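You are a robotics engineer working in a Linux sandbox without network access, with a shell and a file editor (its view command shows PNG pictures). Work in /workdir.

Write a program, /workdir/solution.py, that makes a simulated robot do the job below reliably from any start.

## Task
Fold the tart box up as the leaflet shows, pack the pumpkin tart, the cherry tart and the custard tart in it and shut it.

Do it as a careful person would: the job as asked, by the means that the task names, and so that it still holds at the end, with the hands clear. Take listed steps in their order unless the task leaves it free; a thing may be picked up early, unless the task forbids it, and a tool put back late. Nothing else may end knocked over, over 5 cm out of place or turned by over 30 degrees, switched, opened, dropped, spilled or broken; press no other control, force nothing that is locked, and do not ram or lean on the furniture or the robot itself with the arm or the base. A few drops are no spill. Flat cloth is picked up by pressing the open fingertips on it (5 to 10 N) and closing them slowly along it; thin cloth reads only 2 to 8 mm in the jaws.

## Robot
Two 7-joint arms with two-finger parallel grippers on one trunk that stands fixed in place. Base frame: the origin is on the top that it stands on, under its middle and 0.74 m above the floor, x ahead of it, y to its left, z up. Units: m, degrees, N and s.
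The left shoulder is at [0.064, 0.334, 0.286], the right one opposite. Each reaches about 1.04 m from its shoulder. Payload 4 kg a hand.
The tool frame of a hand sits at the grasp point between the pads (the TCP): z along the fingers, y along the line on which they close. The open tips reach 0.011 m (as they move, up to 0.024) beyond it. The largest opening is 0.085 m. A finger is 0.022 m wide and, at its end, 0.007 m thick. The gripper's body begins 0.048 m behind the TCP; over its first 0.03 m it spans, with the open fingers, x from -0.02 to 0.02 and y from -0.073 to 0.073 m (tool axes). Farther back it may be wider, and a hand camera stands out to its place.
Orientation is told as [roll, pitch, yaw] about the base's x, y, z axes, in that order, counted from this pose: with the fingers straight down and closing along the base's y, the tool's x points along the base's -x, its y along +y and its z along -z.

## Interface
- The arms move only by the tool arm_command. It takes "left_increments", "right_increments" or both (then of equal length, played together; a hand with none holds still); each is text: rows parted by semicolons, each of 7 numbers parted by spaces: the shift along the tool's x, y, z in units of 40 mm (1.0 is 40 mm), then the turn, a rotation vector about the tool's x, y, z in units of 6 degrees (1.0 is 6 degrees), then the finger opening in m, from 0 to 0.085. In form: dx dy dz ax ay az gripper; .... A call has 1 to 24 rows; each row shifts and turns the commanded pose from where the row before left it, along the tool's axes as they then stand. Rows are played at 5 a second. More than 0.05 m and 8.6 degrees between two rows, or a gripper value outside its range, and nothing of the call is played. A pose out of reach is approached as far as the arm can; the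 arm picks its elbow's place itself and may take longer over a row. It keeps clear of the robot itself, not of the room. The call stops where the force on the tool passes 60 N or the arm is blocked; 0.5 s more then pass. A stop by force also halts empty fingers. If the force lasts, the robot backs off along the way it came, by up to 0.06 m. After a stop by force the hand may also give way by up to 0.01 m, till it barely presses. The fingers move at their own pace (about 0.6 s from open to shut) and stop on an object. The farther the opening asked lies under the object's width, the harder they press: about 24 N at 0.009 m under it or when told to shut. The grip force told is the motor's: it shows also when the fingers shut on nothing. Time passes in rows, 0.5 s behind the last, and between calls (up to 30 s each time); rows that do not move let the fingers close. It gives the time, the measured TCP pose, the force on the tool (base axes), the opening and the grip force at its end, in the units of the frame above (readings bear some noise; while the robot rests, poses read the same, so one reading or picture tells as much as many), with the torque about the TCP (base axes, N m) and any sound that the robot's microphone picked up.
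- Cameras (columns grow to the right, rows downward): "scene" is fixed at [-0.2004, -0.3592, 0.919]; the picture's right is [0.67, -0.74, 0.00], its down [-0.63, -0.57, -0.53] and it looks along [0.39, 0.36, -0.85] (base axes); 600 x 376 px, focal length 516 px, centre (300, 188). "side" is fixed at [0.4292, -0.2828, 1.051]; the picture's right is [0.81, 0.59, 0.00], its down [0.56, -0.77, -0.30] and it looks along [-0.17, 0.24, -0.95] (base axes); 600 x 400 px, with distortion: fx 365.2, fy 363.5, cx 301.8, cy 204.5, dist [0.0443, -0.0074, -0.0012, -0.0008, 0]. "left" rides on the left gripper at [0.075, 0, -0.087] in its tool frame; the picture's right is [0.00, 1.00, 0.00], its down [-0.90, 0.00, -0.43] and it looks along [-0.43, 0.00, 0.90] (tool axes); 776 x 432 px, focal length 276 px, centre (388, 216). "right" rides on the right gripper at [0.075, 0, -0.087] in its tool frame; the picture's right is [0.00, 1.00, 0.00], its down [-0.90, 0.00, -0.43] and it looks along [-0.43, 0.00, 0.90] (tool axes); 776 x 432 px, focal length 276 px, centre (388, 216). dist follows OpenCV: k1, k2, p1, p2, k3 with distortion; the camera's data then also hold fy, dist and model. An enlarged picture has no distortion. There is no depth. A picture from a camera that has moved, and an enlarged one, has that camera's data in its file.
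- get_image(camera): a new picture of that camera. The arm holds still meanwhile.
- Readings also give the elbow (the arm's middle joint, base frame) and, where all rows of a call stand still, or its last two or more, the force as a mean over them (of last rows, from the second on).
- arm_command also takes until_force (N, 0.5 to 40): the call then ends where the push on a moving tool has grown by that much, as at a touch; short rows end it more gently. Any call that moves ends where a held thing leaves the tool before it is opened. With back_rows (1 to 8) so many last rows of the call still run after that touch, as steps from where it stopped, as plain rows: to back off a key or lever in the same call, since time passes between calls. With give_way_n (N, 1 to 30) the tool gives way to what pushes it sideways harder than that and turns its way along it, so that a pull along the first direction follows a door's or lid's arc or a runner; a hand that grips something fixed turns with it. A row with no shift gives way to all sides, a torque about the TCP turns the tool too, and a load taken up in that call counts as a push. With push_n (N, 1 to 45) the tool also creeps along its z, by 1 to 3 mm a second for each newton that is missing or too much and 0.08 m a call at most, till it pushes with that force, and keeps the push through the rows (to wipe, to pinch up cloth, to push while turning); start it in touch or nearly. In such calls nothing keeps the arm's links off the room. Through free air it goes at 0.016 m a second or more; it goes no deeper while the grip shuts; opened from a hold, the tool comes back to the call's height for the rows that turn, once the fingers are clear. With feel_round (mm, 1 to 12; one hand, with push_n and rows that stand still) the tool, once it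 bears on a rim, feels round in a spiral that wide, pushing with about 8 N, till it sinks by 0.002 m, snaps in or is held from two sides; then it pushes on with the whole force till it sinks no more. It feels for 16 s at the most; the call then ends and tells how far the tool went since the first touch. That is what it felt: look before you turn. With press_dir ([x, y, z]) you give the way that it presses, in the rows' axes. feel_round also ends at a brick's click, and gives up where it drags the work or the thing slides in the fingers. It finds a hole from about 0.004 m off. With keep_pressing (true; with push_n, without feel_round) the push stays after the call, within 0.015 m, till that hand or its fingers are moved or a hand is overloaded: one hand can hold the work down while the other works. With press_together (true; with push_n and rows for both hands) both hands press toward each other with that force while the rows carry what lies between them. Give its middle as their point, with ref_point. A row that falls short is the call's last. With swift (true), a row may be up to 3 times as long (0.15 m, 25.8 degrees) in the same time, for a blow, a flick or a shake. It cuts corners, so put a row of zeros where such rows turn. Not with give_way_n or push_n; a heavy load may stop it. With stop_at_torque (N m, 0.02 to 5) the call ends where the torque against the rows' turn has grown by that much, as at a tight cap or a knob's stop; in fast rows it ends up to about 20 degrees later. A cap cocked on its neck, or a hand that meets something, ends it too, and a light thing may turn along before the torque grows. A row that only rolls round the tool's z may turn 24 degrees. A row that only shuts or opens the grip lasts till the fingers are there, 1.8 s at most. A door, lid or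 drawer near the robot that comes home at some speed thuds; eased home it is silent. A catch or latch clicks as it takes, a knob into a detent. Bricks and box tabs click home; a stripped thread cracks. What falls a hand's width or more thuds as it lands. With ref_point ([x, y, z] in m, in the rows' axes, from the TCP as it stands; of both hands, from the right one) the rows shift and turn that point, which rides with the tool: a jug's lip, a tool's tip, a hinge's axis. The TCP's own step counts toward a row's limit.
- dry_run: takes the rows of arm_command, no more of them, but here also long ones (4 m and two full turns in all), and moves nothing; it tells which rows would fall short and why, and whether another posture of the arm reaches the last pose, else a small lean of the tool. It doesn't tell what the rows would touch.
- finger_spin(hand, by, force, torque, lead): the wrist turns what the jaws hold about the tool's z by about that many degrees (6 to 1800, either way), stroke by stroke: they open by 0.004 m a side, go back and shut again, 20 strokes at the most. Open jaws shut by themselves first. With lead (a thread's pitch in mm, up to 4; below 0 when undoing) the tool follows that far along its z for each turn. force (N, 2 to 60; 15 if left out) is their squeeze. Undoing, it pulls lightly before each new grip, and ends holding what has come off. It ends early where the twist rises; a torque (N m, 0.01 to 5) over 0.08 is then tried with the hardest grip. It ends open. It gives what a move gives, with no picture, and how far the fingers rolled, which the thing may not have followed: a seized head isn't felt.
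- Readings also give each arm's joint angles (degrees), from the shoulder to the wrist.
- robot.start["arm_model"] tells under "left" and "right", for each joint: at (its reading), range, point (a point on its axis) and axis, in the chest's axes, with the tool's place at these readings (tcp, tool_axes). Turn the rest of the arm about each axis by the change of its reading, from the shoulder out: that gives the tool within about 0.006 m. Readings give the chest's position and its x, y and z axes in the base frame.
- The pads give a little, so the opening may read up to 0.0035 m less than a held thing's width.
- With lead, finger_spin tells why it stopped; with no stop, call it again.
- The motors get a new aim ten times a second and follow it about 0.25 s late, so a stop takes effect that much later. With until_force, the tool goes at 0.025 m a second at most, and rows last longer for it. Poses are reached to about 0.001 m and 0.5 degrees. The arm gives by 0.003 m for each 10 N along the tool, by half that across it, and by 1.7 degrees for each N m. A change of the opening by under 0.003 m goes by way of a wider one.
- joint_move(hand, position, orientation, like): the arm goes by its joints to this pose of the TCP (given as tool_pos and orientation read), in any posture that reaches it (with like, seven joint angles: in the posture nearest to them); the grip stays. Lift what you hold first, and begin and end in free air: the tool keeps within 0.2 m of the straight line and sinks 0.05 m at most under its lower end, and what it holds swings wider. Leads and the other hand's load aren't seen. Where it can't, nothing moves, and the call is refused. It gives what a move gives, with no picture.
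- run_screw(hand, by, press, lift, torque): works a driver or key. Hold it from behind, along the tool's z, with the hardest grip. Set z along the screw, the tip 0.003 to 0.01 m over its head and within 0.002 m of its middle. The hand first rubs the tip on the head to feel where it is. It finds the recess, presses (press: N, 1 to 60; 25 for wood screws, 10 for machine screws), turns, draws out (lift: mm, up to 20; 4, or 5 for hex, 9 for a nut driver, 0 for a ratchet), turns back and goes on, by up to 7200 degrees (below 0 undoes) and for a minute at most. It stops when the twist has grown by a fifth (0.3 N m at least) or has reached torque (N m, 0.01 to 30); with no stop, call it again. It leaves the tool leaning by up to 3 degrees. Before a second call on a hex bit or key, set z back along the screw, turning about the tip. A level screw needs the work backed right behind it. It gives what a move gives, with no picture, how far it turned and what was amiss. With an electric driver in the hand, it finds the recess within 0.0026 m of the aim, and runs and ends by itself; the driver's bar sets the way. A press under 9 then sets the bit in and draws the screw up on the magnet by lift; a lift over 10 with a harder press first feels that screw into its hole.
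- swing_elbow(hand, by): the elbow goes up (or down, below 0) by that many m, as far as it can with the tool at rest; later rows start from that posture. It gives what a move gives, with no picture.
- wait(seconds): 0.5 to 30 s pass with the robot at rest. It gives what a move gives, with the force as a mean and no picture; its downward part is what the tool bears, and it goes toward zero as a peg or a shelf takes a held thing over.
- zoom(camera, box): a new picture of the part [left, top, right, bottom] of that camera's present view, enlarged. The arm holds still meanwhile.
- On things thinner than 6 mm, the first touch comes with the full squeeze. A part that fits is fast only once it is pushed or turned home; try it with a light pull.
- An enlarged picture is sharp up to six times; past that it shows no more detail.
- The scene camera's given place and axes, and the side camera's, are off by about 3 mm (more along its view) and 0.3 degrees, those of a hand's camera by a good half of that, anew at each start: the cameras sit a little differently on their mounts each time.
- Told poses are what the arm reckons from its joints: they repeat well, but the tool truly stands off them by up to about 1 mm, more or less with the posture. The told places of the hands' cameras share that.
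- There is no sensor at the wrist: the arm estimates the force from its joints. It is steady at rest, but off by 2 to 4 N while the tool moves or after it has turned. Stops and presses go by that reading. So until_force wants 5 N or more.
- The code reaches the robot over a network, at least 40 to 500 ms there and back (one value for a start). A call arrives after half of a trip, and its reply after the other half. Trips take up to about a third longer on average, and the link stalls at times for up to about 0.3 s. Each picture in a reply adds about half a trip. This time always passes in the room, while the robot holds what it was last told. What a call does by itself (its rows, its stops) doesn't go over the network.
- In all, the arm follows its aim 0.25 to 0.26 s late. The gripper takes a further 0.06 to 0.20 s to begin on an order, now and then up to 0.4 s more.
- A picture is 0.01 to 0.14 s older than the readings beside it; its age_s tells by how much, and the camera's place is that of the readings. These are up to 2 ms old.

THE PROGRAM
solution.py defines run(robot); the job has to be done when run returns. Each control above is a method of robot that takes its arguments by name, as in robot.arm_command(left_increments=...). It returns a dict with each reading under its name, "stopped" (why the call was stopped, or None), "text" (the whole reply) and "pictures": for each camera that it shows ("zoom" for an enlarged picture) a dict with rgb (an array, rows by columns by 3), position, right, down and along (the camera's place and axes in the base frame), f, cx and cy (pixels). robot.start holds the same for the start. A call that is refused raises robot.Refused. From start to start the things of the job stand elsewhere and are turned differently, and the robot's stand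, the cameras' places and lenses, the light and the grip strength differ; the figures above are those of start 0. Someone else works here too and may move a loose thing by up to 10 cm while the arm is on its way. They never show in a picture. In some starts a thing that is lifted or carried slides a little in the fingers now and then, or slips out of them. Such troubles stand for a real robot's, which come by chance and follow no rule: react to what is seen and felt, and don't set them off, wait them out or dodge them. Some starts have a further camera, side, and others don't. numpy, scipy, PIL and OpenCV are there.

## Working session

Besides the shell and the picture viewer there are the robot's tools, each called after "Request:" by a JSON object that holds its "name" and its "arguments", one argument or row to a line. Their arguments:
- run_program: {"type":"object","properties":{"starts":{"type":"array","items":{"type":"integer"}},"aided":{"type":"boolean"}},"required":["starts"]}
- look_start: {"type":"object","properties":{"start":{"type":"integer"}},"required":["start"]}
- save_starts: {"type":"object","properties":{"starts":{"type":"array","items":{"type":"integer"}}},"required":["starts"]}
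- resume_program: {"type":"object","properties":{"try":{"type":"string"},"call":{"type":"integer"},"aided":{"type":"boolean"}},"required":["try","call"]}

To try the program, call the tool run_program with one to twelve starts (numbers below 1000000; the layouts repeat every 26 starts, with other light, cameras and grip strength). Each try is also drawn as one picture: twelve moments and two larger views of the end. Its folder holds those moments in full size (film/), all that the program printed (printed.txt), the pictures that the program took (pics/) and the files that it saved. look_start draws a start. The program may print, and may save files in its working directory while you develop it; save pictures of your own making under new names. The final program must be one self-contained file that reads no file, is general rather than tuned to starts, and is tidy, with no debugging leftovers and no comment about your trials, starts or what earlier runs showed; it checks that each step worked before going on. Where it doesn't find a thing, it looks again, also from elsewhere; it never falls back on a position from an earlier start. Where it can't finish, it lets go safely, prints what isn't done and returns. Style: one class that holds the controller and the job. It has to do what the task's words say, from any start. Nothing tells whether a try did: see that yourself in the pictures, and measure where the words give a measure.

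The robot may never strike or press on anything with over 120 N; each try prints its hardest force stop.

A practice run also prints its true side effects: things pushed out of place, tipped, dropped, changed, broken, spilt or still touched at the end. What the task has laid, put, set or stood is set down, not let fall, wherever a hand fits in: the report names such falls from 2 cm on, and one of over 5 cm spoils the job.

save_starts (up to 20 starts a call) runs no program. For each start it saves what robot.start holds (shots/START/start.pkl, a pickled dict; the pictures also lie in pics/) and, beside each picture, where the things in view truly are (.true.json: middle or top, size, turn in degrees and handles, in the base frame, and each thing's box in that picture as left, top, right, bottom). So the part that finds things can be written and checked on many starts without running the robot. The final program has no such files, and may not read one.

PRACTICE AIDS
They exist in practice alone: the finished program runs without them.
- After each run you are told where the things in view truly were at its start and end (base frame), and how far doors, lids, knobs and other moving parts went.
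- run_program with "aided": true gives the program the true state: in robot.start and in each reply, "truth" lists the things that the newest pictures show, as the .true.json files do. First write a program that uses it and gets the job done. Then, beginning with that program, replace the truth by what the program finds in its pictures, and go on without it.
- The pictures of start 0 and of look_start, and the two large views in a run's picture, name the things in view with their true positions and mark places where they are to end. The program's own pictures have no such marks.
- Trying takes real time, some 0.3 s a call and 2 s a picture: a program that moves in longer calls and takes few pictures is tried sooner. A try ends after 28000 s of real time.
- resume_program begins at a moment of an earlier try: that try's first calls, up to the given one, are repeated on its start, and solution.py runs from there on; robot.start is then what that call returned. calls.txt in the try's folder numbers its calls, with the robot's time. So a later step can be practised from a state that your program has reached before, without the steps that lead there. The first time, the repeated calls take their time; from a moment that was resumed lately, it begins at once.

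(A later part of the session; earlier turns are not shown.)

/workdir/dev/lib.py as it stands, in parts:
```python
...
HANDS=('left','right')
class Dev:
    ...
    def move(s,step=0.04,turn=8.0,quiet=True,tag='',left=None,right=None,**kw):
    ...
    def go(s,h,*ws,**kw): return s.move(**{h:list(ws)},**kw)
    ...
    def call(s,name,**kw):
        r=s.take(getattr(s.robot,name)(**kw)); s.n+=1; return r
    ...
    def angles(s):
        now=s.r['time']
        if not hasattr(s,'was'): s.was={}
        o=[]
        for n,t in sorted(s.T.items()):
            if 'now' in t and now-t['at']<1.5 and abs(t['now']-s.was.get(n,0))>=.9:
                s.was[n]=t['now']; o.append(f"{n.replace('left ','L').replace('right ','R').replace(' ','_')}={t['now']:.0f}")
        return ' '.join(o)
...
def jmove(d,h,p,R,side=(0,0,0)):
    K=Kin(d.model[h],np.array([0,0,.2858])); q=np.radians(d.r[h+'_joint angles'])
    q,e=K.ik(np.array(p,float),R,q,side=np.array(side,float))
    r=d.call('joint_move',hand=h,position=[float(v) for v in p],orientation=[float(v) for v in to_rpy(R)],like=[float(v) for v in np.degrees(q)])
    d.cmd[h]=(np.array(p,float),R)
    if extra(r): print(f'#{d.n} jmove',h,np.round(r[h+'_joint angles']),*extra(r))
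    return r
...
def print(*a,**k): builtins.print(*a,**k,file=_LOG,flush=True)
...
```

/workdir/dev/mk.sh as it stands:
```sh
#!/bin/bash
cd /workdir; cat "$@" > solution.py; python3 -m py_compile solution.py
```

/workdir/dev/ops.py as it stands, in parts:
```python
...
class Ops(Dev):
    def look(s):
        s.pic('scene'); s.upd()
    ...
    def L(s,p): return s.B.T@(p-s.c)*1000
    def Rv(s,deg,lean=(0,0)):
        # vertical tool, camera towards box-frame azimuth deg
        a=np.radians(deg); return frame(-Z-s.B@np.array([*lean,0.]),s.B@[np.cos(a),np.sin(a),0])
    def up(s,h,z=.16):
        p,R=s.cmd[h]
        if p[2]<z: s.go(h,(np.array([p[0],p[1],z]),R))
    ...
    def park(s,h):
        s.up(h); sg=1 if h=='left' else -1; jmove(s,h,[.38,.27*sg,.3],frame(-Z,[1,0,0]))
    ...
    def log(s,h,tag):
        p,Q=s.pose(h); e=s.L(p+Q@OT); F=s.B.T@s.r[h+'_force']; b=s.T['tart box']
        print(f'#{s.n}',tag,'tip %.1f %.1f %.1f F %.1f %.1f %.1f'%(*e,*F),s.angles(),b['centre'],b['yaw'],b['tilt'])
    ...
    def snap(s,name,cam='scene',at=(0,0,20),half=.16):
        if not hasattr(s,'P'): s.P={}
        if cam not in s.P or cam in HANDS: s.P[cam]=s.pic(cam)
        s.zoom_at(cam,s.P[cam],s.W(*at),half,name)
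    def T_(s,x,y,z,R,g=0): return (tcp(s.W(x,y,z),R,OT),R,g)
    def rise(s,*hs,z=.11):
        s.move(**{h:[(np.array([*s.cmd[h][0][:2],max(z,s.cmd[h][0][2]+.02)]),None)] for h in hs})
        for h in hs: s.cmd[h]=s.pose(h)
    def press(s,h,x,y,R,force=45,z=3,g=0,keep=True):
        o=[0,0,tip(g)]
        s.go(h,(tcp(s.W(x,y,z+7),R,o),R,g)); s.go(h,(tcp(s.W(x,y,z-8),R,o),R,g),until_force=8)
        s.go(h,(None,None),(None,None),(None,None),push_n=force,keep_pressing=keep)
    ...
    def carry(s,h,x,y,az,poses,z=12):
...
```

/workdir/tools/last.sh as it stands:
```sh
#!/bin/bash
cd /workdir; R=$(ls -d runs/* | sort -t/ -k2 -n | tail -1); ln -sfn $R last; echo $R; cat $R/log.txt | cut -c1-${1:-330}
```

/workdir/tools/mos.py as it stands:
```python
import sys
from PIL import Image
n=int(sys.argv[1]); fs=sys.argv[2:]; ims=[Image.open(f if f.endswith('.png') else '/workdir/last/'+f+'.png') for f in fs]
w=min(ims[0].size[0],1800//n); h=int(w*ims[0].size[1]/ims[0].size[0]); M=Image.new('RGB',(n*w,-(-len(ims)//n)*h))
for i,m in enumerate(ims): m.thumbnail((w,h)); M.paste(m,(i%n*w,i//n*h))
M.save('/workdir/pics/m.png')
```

```bash
cd /workdir
sed -n '205,217p' runs/038_start16/calls.txt
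cat > dev/e17.py <<'E'
def run(robot):
    d=Ops(robot); d.look(); h='left'; RW=d.Rv(90); d.log(h,'start')
    p=d.cmd[h][0]
    for k in (1,2,3,4,5,6,7,8):
        r=d.go(h,(p-Z*k/1000,None)); d.log(h,'down %d'%k)
        if d.r['left_force'][2]>16: break
    d.snap('b',at=(0,0,40),half=.13)
    d.call('wait',seconds=2); d.log(h,'held')
    for k in (3,10,30): d.go(h,(p+Z*k/1000,None)); d.log(h,'up')
    d.call('wait',seconds=3); d.log(h,'end')
    d.snap('c',at=(0,0,40),half=.13)
E
dev/mk.sh dev/lib.py dev/ops.py dev/e17.py
```

```text
205 573.2 s arm_command
206 574.4 s arm_command
207 575.6 s arm_command
208 576.8 s arm_command
209 578.0 s arm_command
210 579.1 s arm_command
211 579.6 s get_image
212 580.3 s zoom
213 581.8 s arm_command
214 583.0 s arm_command
215 584.2 s arm_command
216 585.5 s arm_command
217 586.0 s zoom
```

Request:
{"name": "resume_program", "arguments": {
  "try": "038_start16",
  "call": 210,
  "aided": true
}}

```text
start 16: the program ran to its end; ended at 602 s after 17 calls; force stops 0; side effects: tart box lid is still touched; picture: runs/039_start16/film.png
truly, at the start (base frame, m): tart box middle [0.255, 0.086, 0.002], turned 95.0 degrees; pumpkin tart middle [0.197, -0.267, 0.019], turned -48.0 degrees; tart box inside top [0.253, 0.086, 0.003], turned 95.0 degrees; cherry tart middle [0.261, -0.209, 0.019], turned -48.0 degrees; custard tart middle [0.325, -0.152, 0.019], turned -48.0 degrees; tart box inner wall middle [0.399, 0.097, 0.002], turned to 0.0 degrees (shut 90.0, open 0.0); tart box left front ear middle [0.362, -0.01, 0.002], turned to -0.0 degrees (shut 90.0, open 0.0); tart box wall top middle [0.375, 0.096, 0.002], turned to 0.0 degrees (shut 90.0, open 0.0); tart box front wall middle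 [0.352, 0.094, 0.002], turned to -0.0 degrees (shut 90.0, open 0.0); tart box left side middle [0.263, -0.018, 0.002], turned to 0.0 degrees (shut 90.0, open 0.0); tart box right front ear middle [0.345, 0.198, 0.002], turned to -0.0 degrees (shut 90.0, open 0.0); tart board middle [0.261, -0.209, 0.005], turned -48.0 degrees
truly, at the end (base frame, m): tart box middle [0.279, 0.048, 0.002], turned -10.0 degrees; pumpkin tart middle [0.197, -0.267, 0.019], turned -48.0 degrees; tart box inside top [0.279, 0.05, 0.003], turned -10.0 degrees; cherry tart middle [0.261, -0.209, 0.019], turned -48.0 degrees; custard tart middle [0.325, -0.152, 0.019], turned -48.0 degrees; tart box lid flap middle [0.268, -0.011, 0.064], turned to 97.1 degrees (shut 90.0, open 0.0); tart box lid middle [0.281, 0.059, 0.061], turned to 79.6 degrees (shut 90.0, open 0.0); tart box wall top middle [0.266, -0.024, 0.042], turned to 93.6 degrees (shut 90.0, open 0.0); tart box front wall middle [0.265, -0.027, 0.022], turned to 89.3 degrees (shut 90.0, open 0.0); tart box inner wall middle [0.267, -0.02, 0.022], turned to 85.4 degrees (shut 90.0, open 0.0); tart box right front ear middle [0.323, -0.034, 0.022], turned to 89.5 degrees (shut 90.0, open 0.0); tart box left lid wing middle [0.201, 0.066, 0.047], turned to 87.7 degrees (shut 90.0, open 0.0); tart box right lid wing middle [0.358, 0.038, 0.047], turned to 87.4 degrees (shut 90.0, open 0.0); tart box left side middle [0.196, 0.063, 0.022], turned to 89.8 degrees (shut 90.0, open 0.0); tart box right side middle [0.362, 0.033, 0.022], turned to 89.7 degrees (shut 90.0, open 0.0); tart board middle [0.261, -0.209, 0.005], turned -48.0 degrees
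truly, parts that move: tart box inner wall turns from 90 (shut) to 0 (open) degrees: 0 at the start, 0 to 86 on the way, 85.4 at the end; tart box left front ear turns from 90 (shut) to 0 (open) degrees: -0 at the start, -0 to -0 on the way, -0 at the end; tart box wall top turns from 90 (shut) to 0 (open) degrees: 0 at the start, 0 to 94.1 on the way, 93.6 at the end; tart box front wall turns from 90 (shut) to 0 (open) degrees: -0 at the start, -0 to 90.8 on the way, 89.3 at the end; tart box left side turns from 90 (shut) to 0 (open) degrees: 0 at the start, 0 to 90 on the way, 89.8 at the end; tart box right front ear turns from 90 (shut) to 0 (open) degrees: -0 at the start, -0 to 90.4 on the way, 89.5 at the end; tart box right side turns from 90 (shut) to 0 (open) degrees: 89.8 at the start, 89.7 to 89.8 on the way, 89.7 at the end; tart box left back ear turns from 90 (shut) to 0 (open) degrees: 87.5 at the start, 87.5 to 87.5 on the way, 87.5 at the end
```

```bash
cd /workdir; tools/last.sh; python3 tools/mos.py 2 b c
```

```text
runs/039_start16
#1 start tip -1.4 -26.4 45.1 F -1.5 2.2 -1.1 back_wall=90 front_wall=89 inner_wall=85 Llid_wing=88 Lside=90 lid=88 lid_flap=97 Rfront_ear=90 Rlid_wing=87 Rside=90 wall_top=94 [0.279, 0.048, 0.002] -10.0 0
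#2 down 1 tip -1.3 -26.4 44.3 F -0.7 0.8 -1.4  [0.279, 0.048, 0.002] -10.0 0
#3 down 2 tip -1.3 -26.5 43.1 F -2.4 2.2 -0.6 lid=89 [0.279, 0.048, 0.002] -10.0 0
#4 down 3 tip -1.4 -26.4 42.1 F -2.7 2.3 -0.5  [0.279, 0.048, 0.002] -10.0 0
#5 down 4 tip -1.3 -26.3 41.3 F -2.6 2.3 0.2 lid=90 [0.279, 0.048, 0.002] -10.0 0
#6 down 5 tip -1.2 -26.3 40.5 F -3.3 1.9 0.5  [0.279, 0.048, 0.002] -10.0 0
#7 down 6 tip -1.5 -26.3 39.2 F -3.2 2.5 -0.2 lid=92 [0.279, 0.048, 0.002] -10.0 0
#8 down 7 tip -1.3 -26.4 38.6 F -2.1 2.2 0.2  [0.279, 0.048, 0.002] -10.0 0
#9 down 8 tip -1.3 -26.4 38.5 F -2.4 2.5 1.7  [0.279, 0.048, 0.002] -10.0 0
#12 held tip -1.3 -26.4 38.5 F -2.6 2.6 1.8  [0.279, 0.048, 0.002] -10.0 0
#13 up tip -1.1 -25.9 48.4 F -1.3 0.8 0.1 back_wall=89 lid=88 [0.279, 0.048, 0.002] -10.0 0
#14 up tip -1.5 -26.5 55.1 F -2.1 1.6 0.2 back_wall=88 lid=86 [0.279, 0.048, 0.002] -10.0 0
#15 up tip -1.4 -26.3 75.6 F -3.9 2.4 -0.2 lid=79 [0.279, 0.048, 0.002] -10.0 0
#16 end tip -1.4 -26.2 75.1 F -3.3 2.7 -1.5  [0.279, 0.048, 0.002] -10.0 0
```

```bash
cd /workdir
ls last/*.png; python3 tools/mos.py 2 b c
```

```text
last/b.png
last/c.png
last/film.png
```

View /workdir/pics/m.png

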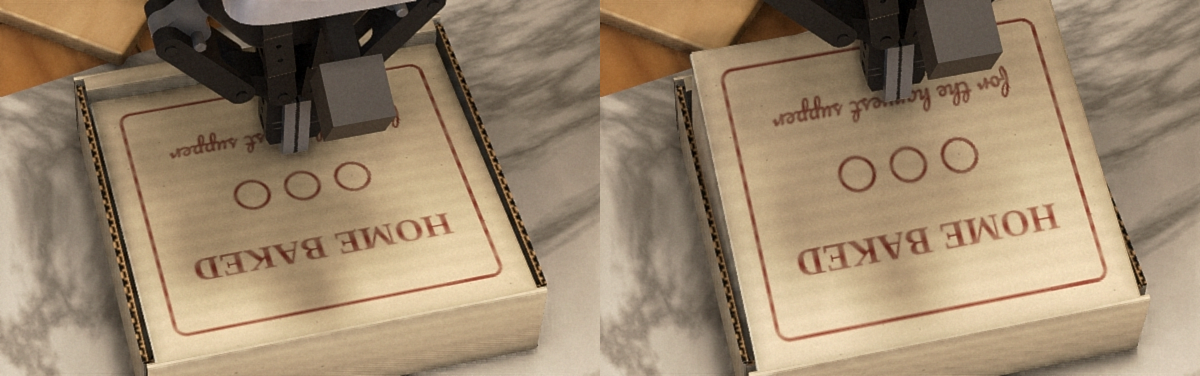

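```bash
cd /workdir
cat > dev/e18.py <<'E'
def corner(a,b,L=144.4,r=0):
    a,b=np.radians([a,a+b]); return 76.5+40.9*np.cos(a)+L*np.cos(b)-r*np.sin(b),1.5+40.9*np.sin(a)+L*np.sin(b)+r*np.cos(b)
def flap2(s,h,R,o,n,last,wait,pre=13,r=32.7):
    o=np.array([*o,0.]); n=np.array([*n,0.])
    def at(u,z): return s.T_(*(o+n*(u+11)+Z*z),R)
    s.go(h,at(r+6,6)); s.go(h,at(r+6,-6),until_force=6)
    z0=s.L(s.cmd[h][0]+R@OT)[2]+.1
    arc=lambda a:at(r*np.cos(np.radians(a))-pre*np.cos(np.radians(a*1.5)),z0+r*np.sin(np.radians(a)))
    s.go(h,at(r-2,z0),at(r-pre+4,z0),*[arc(a) for a in (0,0,7,14,21,28,35,42)],at(r*.8,r*.6),at(r+5,r*.5),at(r+5,1.5),at(r,1.5),*[at(u,z) for u,z in [(26,2),(22,5.5),(18,9.5),(14,13),(4,17)]+last],step=.012); s.log(h,'over')
    if wait: s.call('wait',seconds=wait)
    s.go(h,at(min(last[-1][0]+10,-8),20),at(25,22),at(25,60)); s.log(h,'rel')
def prep(d):
    h='right'; d.park('left')
    d.carry(h,-84,10,90,[((.24,.115),93),((.24,.115),-90),((.18,.135),-90)])
    A,Bk=d.Rv(0),d.Rv(180)
    d.go(h,d.T_(-84,100,85,d.Rv(90)),d.T_(130,205,70,A)); jmove(d,'left',*d.T_(-35,205,90,d.Rv(180,(-.15,0)))[:2])
    d.press('left',-35,205,d.Rv(180,(-.15,0))); d.look()
    flap2(d,'right',A,(79.6,205),(1,0),[(-5,18)],0)
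    d.rise('left','right',z=.09)
    d.move(right=[d.T_(35,205,70,d.Rv(0,(.15,0)))],left=[d.T_(-130,205,70,d.Rv(180,(0,.1)))])
    d.press('right',35,205,d.Rv(0,(.15,0))); d.look()
    flap2(d,'left',d.Rv(180,(0,.1)),(-79.6,205),(-1,0),[(-5,18)],0)
    d.rise('left','right',z=.09)
    RH=d.Rv(0,(0,-.25)); RW=d.Rv(90)
    d.move(right=[d.T_(35,205,70,d.Rv(0,(.15,0))),d.T_(0,160,70,RH)],left=[d.T_(-130,310,70,d.Rv(135)),d.T_(0,310,70,RW)])
    d.press('right',0,160,RH); d.look()
    flap2(d,'left',RW,(0,260.3),(0,1),[(-6,18),(-13,17),(-19,14),(-27,12),(-31,8),(-31,6)],8,14)
    d.rise('left','right',z=.11); d.park('left')
    d.go(h,d.T_(84,10,85,d.Rv(90)))
    d.carry(h,84,10,90,[((.25,.12),-90),((.29,.115),-10)])
    RH=d.Rv(0,(0,-.45)); d.go(h,d.T_(0,-18,70,RH)); d.press(h,0,-18,RH,30); d.look()
    h='left'; R=d.Rv(0); RW=d.Rv(90)
    def pin(a,b,g=0,up=0):
        y,z=corner(a,b,142.9); t=np.radians(a+b+8); n=np.array([-np.sin(t),np.cos(t)])
        return d.T_(0,y+n[0]*(9+up),z+n[1]*(9+up),d.Rv(0,(0,-np.tan(t))),g)
    def ea(a,gap=0,z=14,rho=30):
        a=np.radians(a); t=np.array([-np.sin(a),np.cos(a),0]); n=np.array([np.cos(a),np.sin(a),0])
        return d.T_(*(np.array([86,73.3,z])+rho*t+(11*abs(n[0])+12*abs(n[1])+1.5+gap)*n),R)
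    def at(y,z): return d.T_(0,y+11,z,RW)
    jmove(d,h,*ea(80,8,70)[:2]); d.go(h,ea(80,8),*[ea(a) for a in (80,100,120,140,155,165)]); d.call('wait',seconds=2)
    d.go(h,ea(140),ea(110),ea(88),ea(88,0,70)); d.log(h,'ear')
    d.go(h,pin(0,0,.03,50),pin(0,0,.03),pin(0,0),(None,None),(None,None),*[pin(*x) for x in ((0,4),(2,10),(6,13),(14,14),(22,14),(26,14))]); d.log(h,'lift')
    d.go(h,pin(20,10),pin(13,4),pin(13,4,.03),pin(13,4,.03),pin(13,4,.03,45)); d.log(h,'let go')
    d.go(h,at(275,100),at(275,15)); ws=[]
    for a,b,pre,low in ((10,2,-3,24),(17,12,-3,28),(28,15,-2,28),(40,17,0,28),(52,18,0,28),(64,20,0,28),(76,22,0,28),(86,26,-8,28),(90,38,-15,25)):
        y,z=corner(a,b); ws.append(at(y-pre,z-low))
    d.go(h,*ws,step=.03); d.log(h,'up'); d.call('wait',seconds=6); d.log(h,'held')
    d.go(h,at(y+50,z-10),at(190,125),at(200,220)); d.log(h,'rel')
    d.rise('right',z=.12)
def shut(d):
    d.look(); a,b=d.T['back wall']['now'],d.T['lid']['now']; print('rest',a,b,[d.T[n+' lid wing']['now'] for n in HANDS])
    RR=d.Rv(180,(-.06,0)); RL=d.Rv(0,(.06,0))
    def both(x,a,b,r=27,dz=0):
        y,z=corner(a,b,130,r); return dict(left=[d.T_(x+11,y,z-12+dz,RL)],right=[d.T_(-x-11,y,z-12+dz,RR)])
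    def seq(*ms): return {h:[m[h][0] for m in ms] for h in HANDS}
    m=both(118,a,b,23,50)
    d.go('left',m['left'][0]); d.go('right',d.T_(-60,-30,200,d.Rv(0))); jmove(d,'right',*m['right'][0][:2])
    d.move(**seq(both(118,a,b,23),both(104,a,b,23))); d.snap('a',at=(0,50,80),half=.2)
    d.move(**seq(*[both(x,a,b,r) for x,r in ((98,24),(92,25),(86,26),(81,27),(76,27))])); d.log('left','squeezed'); d.log('right','')
    for t in (.15,.3,.45,.6,.72,.84,.92,1):
        tot=a+b+(161-a-b)*t; aa=min(90,a+(tot-a-b)*.6)
        d.move(**both(76,aa,tot-aa),step=.02); d.log('left','carry %d %d'%(aa,tot-aa))
    d.snap('b',at=(0,0,40),half=.16)
    d.move(**seq(both(84,90,71),both(100,90,71),both(100,90,71,27,70))); d.log('left','free')
    d.call('wait',seconds=3); d.look(); d.log('left','free')
    d.go('right',d.T_(-130,-40,130,RR)); d.go('left',d.T_(10,-35,130,RL),d.T_(10,-35,85,RL))
    for z in (70,60,50,43,39):
        d.go('left',d.T_(10,-35,z,RL),until_force=15); d.log('left','press')
    d.call('wait',seconds=5); d.go('left',d.T_(10,-35,60,RL),d.T_(120,-35,150,RL)); d.log('left','off')
    for k in range(3): d.call('wait',seconds=8); d.look(); print(d.T['lid']['now'],d.T['back wall']['now'],d.angles())
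    d.snap('c',at=(0,0,40),half=.14)
def run(robot):
    d=Ops(robot); d.look(); prep(d); print('prep done',d.n); shut(d)
E
dev/mk.sh dev/lib.py dev/ops.py dev/e18.py; python3 -c "import ast;ast.parse(open('solution.py').read())"
```

```text
(no output)
```

Request:
{"name": "resume_program", "arguments": {
  "try": "030_start16",
  "call": 120,
  "aided": true
}}

```text
start 16: the program crashed; ended at 520 s after 70 calls; force stops 0; side effects: none; picture: runs/040_start16/film.png
truly, at the start (base frame, m): tart box middle [0.255, 0.086, 0.002], turned 95.0 degrees; pumpkin tart middle [0.197, -0.267, 0.019], turned -48.0 degrees; tart box inside top [0.253, 0.086, 0.003], turned 95.0 degrees; cherry tart middle [0.261, -0.209, 0.019], turned -48.0 degrees; custard tart middle [0.325, -0.152, 0.019], turned -48.0 degrees; tart box inner wall middle [0.399, 0.097, 0.002], turned to 0.0 degrees (shut 90.0, open 0.0); tart box left front ear middle [0.362, -0.01, 0.002], turned to -0.0 degrees (shut 90.0, open 0.0); tart box wall top middle [0.375, 0.096, 0.002], turned to 0.0 degrees (shut 90.0, open 0.0); tart box front wall middle [0.352, 0.094, 0.002], turned to -0.0 degrees (shut 90.0, open 0.0); tart box left side middle [0.263, -0.018, 0.002], turned to 0.0 degrees (shut 90.0, open 0.0); tart box right front ear middle [0.345, 0.198, 0.002], turned to -0.0 degrees (shut 90.0, open 0.0); tart board middle [0.261, -0.209, 0.005], turned -48.0 degrees
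truly, at the end (base frame, m): tart box middle [0.279, 0.056, 0.002], turned -10.0 degrees; pumpkin tart middle [0.197, -0.267, 0.019], turned -48.0 degrees; tart box inside top [0.279, 0.057, 0.003], turned -10.0 degrees; cherry tart middle [0.261, -0.209, 0.019], turned -48.0 degrees; custard tart middle [0.325, -0.152, 0.019], turned -48.0 degrees; tart box right lid wing middle [0.401, 0.227, 0.026], turned to 48.0 degrees (shut 90.0, open 0.0); tart box lid flap middle [0.324, 0.306, 0.038], turned to 102.6 degrees (shut 90.0, open 0.0); tart box lid middle [0.312, 0.241, 0.014], turned to -0.2 degrees (shut 90.0, open 0.0); tart box wall top middle [0.266, -0.017, 0.042], turned to 93.9 degrees (shut 90.0, open 0.0); tart box right back ear middle [0.351, 0.115, 0.022], turned to 94.3 degrees (shut 90.0, open 0.0); tart box left side middle [0.196, 0.071, 0.022], turned to 90.0 degrees (shut 90.0, open 0.0); tart box inner wall middle [0.266, -0.013, 0.022], turned to 85.1 degrees (shut 90.0, open 0.0); tart box front wall middle [0.265, -0.02, 0.022], turned to 89.3 degrees (shut 90.0, open 0.0); tart box back wall middle [0.296, 0.151, 0.004], turned to 6.7 degrees (shut 90.0, open 0.0); tart box left back ear middle [0.232, 0.14, 0.022], turned to 87.5 degrees (shut 90.0, open 0.0); tart box left lid wing middle [0.225, 0.259, 0.027], turned to 51.6 degrees (shut 90.0, open 0.0)
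truly, parts that move: tart box inner wall turns from 90 (shut) to 0 (open) degrees: 0 at the start, 0 to 104.2 on the way, 85.1 at the end; tart box left front ear turns from 90 (shut) to 0 (open) degrees: -0 at the start, -0 to -0 on the way, -0 at the end; tart box wall top turns from 90 (shut) to 0 (open) degrees: 0 at the start, 0 to 95.2 on the way, 93.9 at the end; tart box front wall turns from 90 (shut) to 0 (open) degrees: -0 at the start, -0 to 89.5 on the way, 89.3 at the end; tart box left side turns from 90 (shut) to 0 (open) degrees: 0 at the start, 0 to 90.2 on the way, 90 at the end; tart box right front ear turns from 90 (shut) to 0 (open) degrees: -0 at the start, -0 to 89.5 on the way, 89.5 at the end; tart box right back ear turns from 90 (shut) to 0 (open) degrees: 80.5 at the start, 80.1 to 164.9 on the way, 94.3 at the end; tart box back wall turns from 90 (shut) to 0 (open) degrees: 0.5 at the start, -0.2 to 6.8 on the way, 6.7 at the end
Traceback (most recent call last):
  File "solution.py", line 327, in run
    d=Ops(robot); d.look(); prep(d); print('prep done',d.n); shut(d)
                                                             ~~~~^^^
  File "solution.py", line 311, in shut
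    d.go('left',m['left'][0]); d.go('right',d.T_(-60,-30,200,d.Rv(0))); jmove(d,'right',*m['right'][0][:2])
                                                                        ~~~~~^^^^^^^^^^^^^^^^^^^^^^^^^^^^^^
  File "solution.py", line 125, in jmove
    r=d.call('joint_move',hand=h,position=[float(v) for v in p],orientation=[float(v) for v in to_rpy(R)],like=[float(v) for v in np.degrees(q)])
  File "solution.py", line 77, in call
    r=s.take(getattr(s.robot,name)(**kw)); s.n+=1; return r
             ~~~~~~~~~~~~~~~~~~~~~^^^^^^
Refused: it found no way there; nothing moved
```

```bash
cd /workdir; tools/last.sh 220; ls last/*.png
```

```text
runs/040_start16
#4  | r z=36.8 err=[-1.   0.3 -0. ] 0.4d F=[4.6, 2.4, 2.2] w=2.7
#5  | r z=37.9 err=[-0.1  0.1  1.1] 0.5d F=[-2.3, -1.9, 2.4] w=2.7
#6  | r z=37.5 err=[0.3 0.4 0.7] 0.2d F=[-0.2, -3.1, 0.8] w=2.7
#9 carried tip -84.3 11.9 85.4 F 2.0 -1.8 0.0 front_wall=89 inner_wall=97 Lback_ear=88 Lside=90 Rback_ear=80 Rfront_ear=90 Rside=88 wall_top=82 [0.119, 0.135, 0.002] -90.0 0
#18 over tip 89.4 205.4 17.9 F 5.2 0.7 4.2 Rlid_wing=94 [0.119, 0.136, 0.002] -90.0 0
#19 rel tip 114.6 205.0 60.2 F -1.5 1.9 -0.2 Rlid_wing=48 [0.119, 0.136, 0.002] -90.0 0
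#28 over tip -88.1 204.7 17.6 F -8.2 0.4 2.2 Llid_wing=102 [0.12, 0.138, 0.002] -90.0 0
#29 rel tip -115.3 204.7 60.0 F -0.9 -0.9 1.0 Llid_wing=52 [0.12, 0.138, 0.002] -90.0 0
#39 over tip -0.3 239.6 7.1 F -2.1 0.6 1.8 lid_flap=171 [0.121, 0.139, 0.002] -90.0 0
#41 rel tip -0.6 296.2 59.8 F -0.3 -0.3 -1.3 lid_flap=103 [0.122, 0.14, 0.002] -90.0 0
#46  | r z=37.2 err=[-0.7  0.4  0.4] 0.3d F=[-2.6, -2.0, 1.2] w=2.7
#47  | r z=37.6 err=[-0.2 -0.7  0.8] 0.4d F=[-1.4, -0.4, 1.3] w=2.7
#50 carried tip 83.5 9.6 86.2 F -1.1 -0.8 1.4 Rside=90 [0.28, 0.056, 0.002] -10.0 0
#59 ear tip 55.5 88.8 70.0 F 0.7 2.3 0.5 inner_wall=85 Rback_ear=94 wall_top=95 [0.279, 0.056, 0.002] -10.0 0
#60 lift tip -0.4 216.0 117.7 F -0.1 4.6 1.6 lid=14 lid_flap=98 [0.279, 0.056, 0.002] -10.0 0
#61 let go tip -0.5 230.5 101.7 F 0.7 1.9 0.7 back_wall=5 lid=-1 [0.279, 0.056, 0.002] -10.0 0
#63 up tip -0.5 13.9 131.0 F -2.3 2.6 -1.3 back_wall=7 lid=0 [0.279, 0.056, 0.002] -10.0 0
#64 held tip -0.5 13.9 131.3 F -0.9 1.5 -0.8  [0.279, 0.056, 0.002] -10.0 0
#65 rel tip -0.6 211.3 220.6 F -1.0 3.7 -0.7 lid_flap=103 [0.279, 0.056, 0.002] -10.0 0
prep done 66
rest 6.7 -0.2 [51.6, 48.0]
last/film.png
```

```bash
cd /workdir
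python3 - <<'E'
s=open('/workdir/dev/e18.py').read()
head=s[:s.index('def flap2')]
shut=s[s.index('def shut'):s.index('def run')]
shut=shut.replace("RR=d.Rv(180,(-.06,0)); RL=d.Rv(0,(.06,0))","RL=d.Rv(180,(-.06,0)); RR=d.Rv(0,(.06,0))")
shut=shut.replace("dict(left=[d.T_(x+11,y,z-12+dz,RL)],right=[d.T_(-x-11,y,z-12+dz,RR)])","dict(left=[d.T_(-x-11,y,z-12+dz,RL)],right=[d.T_(x+11,y,z-12+dz,RR)])")
shut=shut.replace("d.go('left',m['left'][0]); d.go('right',d.T_(-60,-30,200,d.Rv(0))); jmove(d,'right',*m['right'][0][:2])","d.go('right',d.T_(130,-60,150,RR),m['right'][0]); d.go('left',m['left'][0])")
shut=shut.replace("d.go('right',d.T_(-130,-40,130,RR)); d.go('left',d.T_(10,-35,130,RL),d.T_(10,-35,85,RL))","d.go('left',d.T_(-130,-20,150,RL)); d.go('right',d.T_(10,-35,130,RR),d.T_(10,-35,100,RR))")
shut=shut.replace("d.go('left',d.T_(10,-35,z,RL),until_force=15); d.log('left','press')","d.go('right',d.T_(10,-35,z,RR),until_force=15); d.log('right','press')")
shut=shut.replace("d.go('left',d.T_(10,-35,60,RL),d.T_(120,-35,150,RL))","d.go('right',d.T_(10,-35,60,RR),d.T_(120,-35,150,RR))")
run='''
def run(robot):
    d=Ops(robot); d.look(); h='left'; RW=d.Rv(90)
    def at(y,z): return d.T_(0,y+11,z,RW)
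    def pol(r,a,low): a=np.radians(a); return at(76.5+r*np.cos(a),1.5+r*np.sin(a)-low)
    d.go(h,at(268,70),at(268,6)); d.go(h,at(268,-6),until_force=6); z0=d.L(d.cmd[h][0]+RW@OT)[2]+.1
    d.go(h,at(260,z0),at(256,z0),at(256,z0),*[pol(179.5,a,1.5-z0) for a in (1,2.5,5,8,12)]); d.log(h,'pass1')
    d.go(h,*[pol(179,a,1.5-z0) for a in (17,23,30,36)]); d.log(h,'pass1')
    d.go(h,pol(184,28,2),pol(192,18,5),at(272,8)); d.log(h,'off')
    d.go(h,at(258,8),*[pol(178.5,a,24) for a in (12,16,22,30,40)]); d.log(h,'pass2')
    d.go(h,*[pol(179,a,26) for a in (50,60,70,80)]); d.log(h,'pass2'); ws=[]
    for a,b,pre,low in ((76,22,0,28),(86,26,-8,28),(90,38,-15,25)):
        y,z=corner(a,b); ws.append(at(y-pre,z-low))
    d.go(h,*ws,step=.03); d.log(h,'up'); d.call('wait',seconds=6); d.log(h,'held')
    d.go(h,at(y+50,z-10),at(190,125),at(200,220)); d.log(h,'rel')
    d.rise('right',z=.09); d.park('left'); d.look()
    if d.T['back wall']['now']<30: return
    d.carry('right',0,-73,0,[((.35,.04),-90)])
    print('prep done',d.n); shut(d)
'''
open('/workdir/dev/e19.py','w').write(head+shut+run)
E
dev/mk.sh dev/lib.py dev/ops.py dev/e19.py; python3 -c "import ast;ast.parse(open('solution.py').read())"; sed -n '178,181p' runs/040_start16/calls.txt
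```

```text
178 483.1 s wait
179 485.0 s arm_command
180 490.2 s arm_command
181 493.2 s arm_command
```

Request:
{"name": "resume_program", "arguments": {
  "try": "040_start16",
  "call": 179,
  "aided": true
}}

```text
start 16: the program ran to its end; ended at 523 s after 14 calls; force stops 0; side effects: none; picture: runs/041_start16/film.png
truly, at the start (base frame, m): tart box middle [0.255, 0.086, 0.002], turned 95.0 degrees; pumpkin tart middle [0.197, -0.267, 0.019], turned -48.0 degrees; tart box inside top [0.253, 0.086, 0.003], turned 95.0 degrees; cherry tart middle [0.261, -0.209, 0.019], turned -48.0 degrees; custard tart middle [0.325, -0.152, 0.019], turned -48.0 degrees; tart box inner wall middle [0.399, 0.097, 0.002], turned to 0.0 degrees (shut 90.0, open 0.0); tart box left front ear middle [0.362, -0.01, 0.002], turned to -0.0 degrees (shut 90.0, open 0.0); tart box wall top middle [0.375, 0.096, 0.002], turned to 0.0 degrees (shut 90.0, open 0.0); tart box front wall middle [0.352, 0.094, 0.002], turned to -0.0 degrees (shut 90.0, open 0.0); tart box left side middle [0.263, -0.018, 0.002], turned to 0.0 degrees (shut 90.0, open 0.0); tart box right front ear middle [0.345, 0.198, 0.002], turned to -0.0 degrees (shut 90.0, open 0.0); tart board middle [0.261, -0.209, 0.005], turned -48.0 degrees
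truly, at the end (base frame, m): tart box middle [0.279, 0.055, 0.002], turned -11.0 degrees; pumpkin tart middle [0.197, -0.267, 0.019], turned -48.0 degrees; tart box inside top [0.28, 0.056, 0.003], turned -11.0 degrees; cherry tart middle [0.261, -0.209, 0.019], turned -48.0 degrees; custard tart middle [0.325, -0.152, 0.019], turned -48.0 degrees; tart box wall top middle [0.266, -0.018, 0.042], turned to 93.9 degrees (shut 90.0, open 0.0); tart box inner wall middle [0.266, -0.014, 0.022], turned to 85.1 degrees (shut 90.0, open 0.0); tart box front wall middle [0.265, -0.021, 0.022], turned to 89.3 degrees (shut 90.0, open 0.0); tart box right front ear middle [0.323, -0.028, 0.022], turned to 89.5 degrees (shut 90.0, open 0.0); tart box right side middle [0.362, 0.039, 0.022], turned to 90.1 degrees (shut 90.0, open 0.0); tart box left side middle [0.197, 0.07, 0.022], turned to 90.0 degrees (shut 90.0, open 0.0); tart box right back ear middle [0.352, 0.114, 0.022], turned to 94.3 degrees (shut 90.0, open 0.0); tart box left back ear middle [0.234, 0.139, 0.022], turned to 87.5 degrees (shut 90.0, open 0.0); tart box back wall middle [0.297, 0.15, 0.002], turned to 1.6 degrees (shut 90.0, open 0.0); tart box lid middle [0.312, 0.229, 0.042], turned to 31.2 degrees (shut 90.0, open 0.0); tart box right lid wing middle [0.4, 0.209, 0.053], turned to 48.0 degrees (shut 90.0, open 0.0)
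truly, parts that move: tart box inner wall turns from 90 (shut) to 0 (open) degrees: 0 at the start, 0 to 104.2 on the way, 85.1 at the end; tart box left front ear turns from 90 (shut) to 0 (open) degrees: -0 at the start, -0 to -0 on the way, -0 at the end; tart box wall top turns from 90 (shut) to 0 (open) degrees: 0 at the start, 0 to 95.2 on the way, 93.9 at the end; tart box front wall turns from 90 (shut) to 0 (open) degrees: -0 at the start, -0 to 89.5 on the way, 89.3 at the end; tart box left side turns from 90 (shut) to 0 (open) degrees: 0 at the start, 0 to 90.2 on the way, 90 at the end; tart box right front ear turns from 90 (shut) to 0 (open) degrees: -0 at the start, -0 to 89.5 on the way, 89.5 at the end; tart box right back ear turns from 90 (shut) to 0 (open) degrees: 80.5 at the start, 80.1 to 164.9 on the way, 94.3 at the end; tart box back wall turns from 90 (shut) to 0 (open) degrees: 0.5 at the start, -0.2 to 17.8 on the way, 1.6 at the end
```

```bash
cd /workdir; tools/last.sh 220; ls last/*.png
```

```text
runs/041_start16
#4 pass1 tip 0.2 268.0 36.3 F -1.7 11.9 1.8 back_wall=4 front_wall=89 inner_wall=85 Lback_ear=88 Lside=90 lid=10 lid_flap=108 Rback_ear=94 Rfront_ear=90 Rside=90 wall_top=95 [0.28, 0.056, 0.001] -10.0 0
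#5 pass1 tip -0.4 234.1 104.1 F -0.0 5.2 2.1 back_wall=12 lid=31 lid_flap=103 [0.28, 0.056, 0.002] -10.0 0
#6 off tip -0.6 282.8 7.6 F 0.5 -0.8 0.1 back_wall=0 lid=6 [0.28, 0.056, 0.002] -10.0 0
#7 pass2 tip -0.1 224.8 92.0 F 2.2 1.6 1.6 back_wall=10 lid=38 [0.28, 0.055, 0.002] -11.0 0
#8 pass2 tip -0.9 118.5 151.4 F -1.3 1.2 -2.4 back_wall=18 lid=76 [0.28, 0.055, 0.002] -11.0 0
#9 up tip -0.2 13.1 131.0 F 0.8 -0.3 -1.3 back_wall=2 Llid_wing=52 lid=31 [0.28, 0.055, 0.002] -11.0 0
#10 held tip -0.6 13.7 131.2 F 1.1 -0.7 -1.2  [0.28, 0.055, 0.002] -11.0 0
#11 rel tip -0.0 210.1 219.6 F -0.3 -0.6 -0.3  [0.28, 0.055, 0.002] -11.0 0
last/film.png
```

```bash
cd /workdir
python3 - <<'E'
s=open('/workdir/dev/e19.py').read()
a=s.index("    d.go(h,at(268,70)"); b=s.index("    for a,b,pre,low in ((76")
new='''    def pin(a,b,g=0,up=0):
        y,z=corner(a,b,142.9); t=np.radians(a+b+8); n=np.array([-np.sin(t),np.cos(t)])
        return d.T_(0,y+n[0]*(9+up),z+n[1]*(9+up),d.Rv(0,(0,-np.tan(t))),g)
    d.go(h,pin(0,0,.03,50),pin(0,0,.03),pin(0,0),(None,None),(None,None),*[pin(*x) for x in ((2,2),(8,4),(15,4),(22,4),(29,4),(35,4))],*[(None,None)]*5); d.log(h,'lift')
    d.go(h,pin(24,3),pin(14,0),pin(14,0,.03),pin(14,0,.03),pin(14,0,.03,45)); d.log(h,'let go')
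    d.go(h,at(272,100),at(272,8)); d.log(h,'behind')
    d.go(h,at(260,8),*[pol(181,a,24) for a in (10,13,17,22,30,40)]); d.log(h,'pass2')
    d.go(h,*[pol(181.5,a,26) for a in (50,60,70,80)]); d.log(h,'pass2'); ws=[]
'''
open('/workdir/dev/e19.py','w').write(s[:a]+new+s[b:])
E
dev/mk.sh dev/lib.py dev/ops.py dev/e19.py; python3 -c "import ast;ast.parse(open('solution.py').read())"
```

```text
(no output)
```

Request:
{"name": "resume_program", "arguments": {
  "try": "040_start16",
  "call": 179,
  "aided": true
}}

```text
start 16: the program ran to its end; ended at 618 s after 52 calls; force stops 0; side effects: none; picture: runs/042_start16/film.png
truly, at the start (base frame, m): tart box middle [0.255, 0.086, 0.002], turned 95.0 degrees; pumpkin tart middle [0.197, -0.267, 0.019], turned -48.0 degrees; tart box inside top [0.253, 0.086, 0.003], turned 95.0 degrees; cherry tart middle [0.261, -0.209, 0.019], turned -48.0 degrees; custard tart middle [0.325, -0.152, 0.019], turned -48.0 degrees; tart box inner wall middle [0.399, 0.097, 0.002], turned to 0.0 degrees (shut 90.0, open 0.0); tart box left front ear middle [0.362, -0.01, 0.002], turned to -0.0 degrees (shut 90.0, open 0.0); tart box wall top middle [0.375, 0.096, 0.002], turned to 0.0 degrees (shut 90.0, open 0.0); tart box front wall middle [0.352, 0.094, 0.002], turned to -0.0 degrees (shut 90.0, open 0.0); tart box left side middle [0.263, -0.018, 0.002], turned to 0.0 degrees (shut 90.0, open 0.0); tart box right front ear middle [0.345, 0.198, 0.002], turned to -0.0 degrees (shut 90.0, open 0.0); tart board middle [0.261, -0.209, 0.005], turned -48.0 degrees
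truly, at the end (base frame, m): tart box middle [0.133, 0.036, 0.002], turned -89.0 degrees; pumpkin tart middle [0.197, -0.267, 0.019], turned -48.0 degrees; tart box inside top [0.135, 0.036, 0.003], turned -89.0 degrees; cherry tart middle [0.261, -0.209, 0.019], turned -48.0 degrees; custard tart middle [0.325, -0.152, 0.019], turned -48.0 degrees; tart box left side middle [0.132, 0.12, 0.022], turned to 90.0 degrees (shut 90.0, open 0.0); tart box right side middle [0.134, -0.048, 0.022], turned to 90.1 degrees (shut 90.0, open 0.0); tart box wall top middle [0.06, 0.035, 0.042], turned to 92.4 degrees (shut 90.0, open 0.0); tart box left back ear middle [0.207, 0.098, 0.022], turned to 87.7 degrees (shut 90.0, open 0.0); tart box right back ear middle [0.206, -0.024, 0.022], turned to 94.1 degrees (shut 90.0, open 0.0); tart box inner wall middle [0.064, 0.035, 0.022], turned to 86.6 degrees (shut 90.0, open 0.0); tart box left lid wing middle [0.284, 0.128, 0.087], turned to 47.0 degrees (shut 90.0, open 0.0); tart box front wall middle [0.056, 0.035, 0.022], turned to 89.3 degrees (shut 90.0, open 0.0); tart box right lid wing middle [0.286, -0.051, 0.088], turned to 54.8 degrees (shut 90.0, open 0.0); tart box back wall middle [0.227, 0.037, 0.013], turned to 34.2 degrees (shut 90.0, open 0.0); tart box lid middle [0.292, 0.038, 0.078], turned to 13.4 degrees (shut 90.0, open 0.0)
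truly, parts that move: tart box inner wall turns from 90 (shut) to 0 (open) degrees: 0 at the start, 0 to 86.6 on the way, 86.6 at the end; tart box left front ear turns from 90 (shut) to 0 (open) degrees: -0 at the start, -0 to -0 on the way, -0 at the end; tart box wall top turns from 90 (shut) to 0 (open) degrees: 0 at the start, 0 to 95.3 on the way, 92.4 at the end; tart box front wall turns from 90 (shut) to 0 (open) degrees: -0 at the start, -0 to 89.8 on the way, 89.3 at the end; tart box left side turns from 90 (shut) to 0 (open) degrees: 0 at the start, 0 to 90.1 on the way, 90 at the end; tart box right front ear turns from 90 (shut) to 0 (open) degrees: -0 at the start, -0 to 89.5 on the way, 89.5 at the end; tart box right back ear turns from 90 (shut) to 0 (open) degrees: 94.4 at the start, 94.1 to 97.8 on the way, 94.1 at the end; tart box right side turns from 90 (shut) to 0 (open) degrees: 90.2 at the start, 90.1 to 90.2 on the way, 90.1 at the end
```

```bash
cd /workdir; tools/last.sh 220; ls last/*.png
```

```text
runs/042_start16
#2 lift tip 0.3 214.3 120.5 F 2.0 3.9 0.1 front_wall=89 inner_wall=85 Lback_ear=88 Llid_wing=52 Lside=90 lid=14 lid_flap=96 Rback_ear=94 Rfront_ear=90 Rside=90 wall_top=95 [0.279, 0.056, 0.002] -10.0 0
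#3 let go tip 0.4 234.2 96.1 F -0.6 2.7 0.7 back_wall=7 lid=-1 lid_flap=98 [0.279, 0.056, 0.002] -10.0 0
#4 behind tip 0.6 283.1 8.1 F 0.8 2.6 -0.9  [0.279, 0.056, 0.002] -10.0 0
#5 pass2 tip 1.2 227.3 94.2 F -1.6 5.5 -0.1 back_wall=24 lid=21 lid_flap=103 [0.28, 0.056, 0.002] -11.0 0
#6 pass2 tip 0.9 118.6 154.1 F -2.3 3.0 -0.4 back_wall=62 lid=24 [0.28, 0.056, 0.002] -11.0 0
#7 up tip 1.0 23.7 137.7 F -4.5 28.6 21.6 back_wall=91 Lback_ear=94 lid=33 lid_flap=101 [0.28, 0.056, 0.002] -11.0 0
#8 held tip 1.4 22.7 137.2 F -2.4 27.3 21.0 Lback_ear=97 Rback_ear=98 [0.28, 0.055, 0.002] -11.0 0
#9 rel tip 2.0 209.5 219.7 F -2.3 1.7 -2.1 back_wall=46 Lback_ear=88 lid=15 Rback_ear=94 [0.28, 0.054, 0.001] -11.0 0
#13  | r z=37.3 err=[0.8 0.2 0.5] 0.3d F=[0.2, 0.7, -0.6] w=9.5
#14  | r z=37.4 err=[0.4 0.4 0.6] 0.4d F=[1.3, 1.0, 1.7] w=9.5
#17 carried tip 0.4 -73.2 85.9 F -1.8 0.8 1.5 inner_wall=87 wall_top=92 [0.291, 0.041, 0.002] -90.0 0
prep done 17
rest 45.5 15.1 [51.5, 48.1]
#24 squeezed tip -89.2 144.4 144.7 F -8.1 -1.2 0.8 back_wall=42 Llid_wing=97 Rlid_wing=94 [0.288, 0.039, 0.002] -89.0 0
#24  tip 89.8 145.5 145.0 F 3.1 1.2 0.8  [0.288, 0.039, 0.002] -89.0 0
#25 carry 54 21 tip -88.9 105.5 154.9 F -7.0 -1.4 -0.4 Rlid_wing=96 [0.254, 0.039, 0.006] -89.0 3
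#26 carry 63 27 tip -88.4 65.1 155.1 F -7.9 -0.2 -1.0 back_wall=44 lid=14 Rlid_wing=97 [0.216, 0.039, 0.005] -89.0 2
#27 carry 72 33 tip -87.9 27.0 146.0 F -7.2 0.2 -0.3 lid=16 Rlid_wing=98 [0.175, 0.038, 0.002] -89.0 0
#28 carry 81 39 tip -88.6 -7.6 127.6 F -4.7 -0.5 0.4 back_wall=35 lid=22 [0.125, 0.036, 0.008] -89.0 5
#29 carry 88 44 tip -87.4 -31.1 107.4 F -4.4 -2.7 -2.0 back_wall=36 Llid_wing=53 lid=14 Rlid_wing=56 [0.129, 0.035, 0.002] -90.0 0
#30 carry 90 54 tip -87.4 -45.3 82.7 F -4.8 0.1 1.3 Llid_wing=52 [0.129, 0.035, 0.002] -90.0 0
#31 carry 90 62 tip -88.0 -51.7 65.2 F -2.9 -1.6 -0.4 back_wall=35 Llid_wing=49 [0.13, 0.035, 0.003] -89.0 1
#32 carry 90 71 tip -87.4 -55.3 46.6 F -4.0 -0.3 -0.2 back_wall=34 Llid_wing=47 [0.132, 0.035, 0.005] -89.0 3
#34 free tip -111.3 -55.5 116.8 F -3.6 -0.4 1.0 Rlid_wing=55 [0.133, 0.036, 0.002] -89.0 0
#36 free tip -114.6 104.1 116.8 F -4.6 -1.3 0.3  [0.133, 0.036, 0.002] -89.0 0
#39 press tip 10.5 -34.6 69.0 F 0.4 -0.8 1.1  [0.133, 0.036, 0.002] -89.0 0
#40 press tip 10.4 -34.8 59.5 F -0.2 -0.6 0.4  [0.133, 0.036, 0.002] -89.0 0
#41 press tip 10.6 -35.1 49.1 F -0.1 0.3 0.0  [0.133, 0.036, 0.002] -89.0 0
#42 press tip 10.5 -35.4 42.4 F 0.3 -0.0 0.6  [0.133, 0.036, 0.002] -89.0 0
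#43 press tip 9.9 -35.3 37.9 F -1.1 -0.5 -0.2  [0.133, 0.036, 0.002] -89.0 0
#45 off tip -130.0 -20.5 149.7 F -4.3 0.5 -0.7  [0.133, 0.036, 0.002] -89.0 0
13.4 34.2 
13.4 34.2 
13.4 34.2 
last/a.png
last/b.png
last/c.png
last/film.png
```

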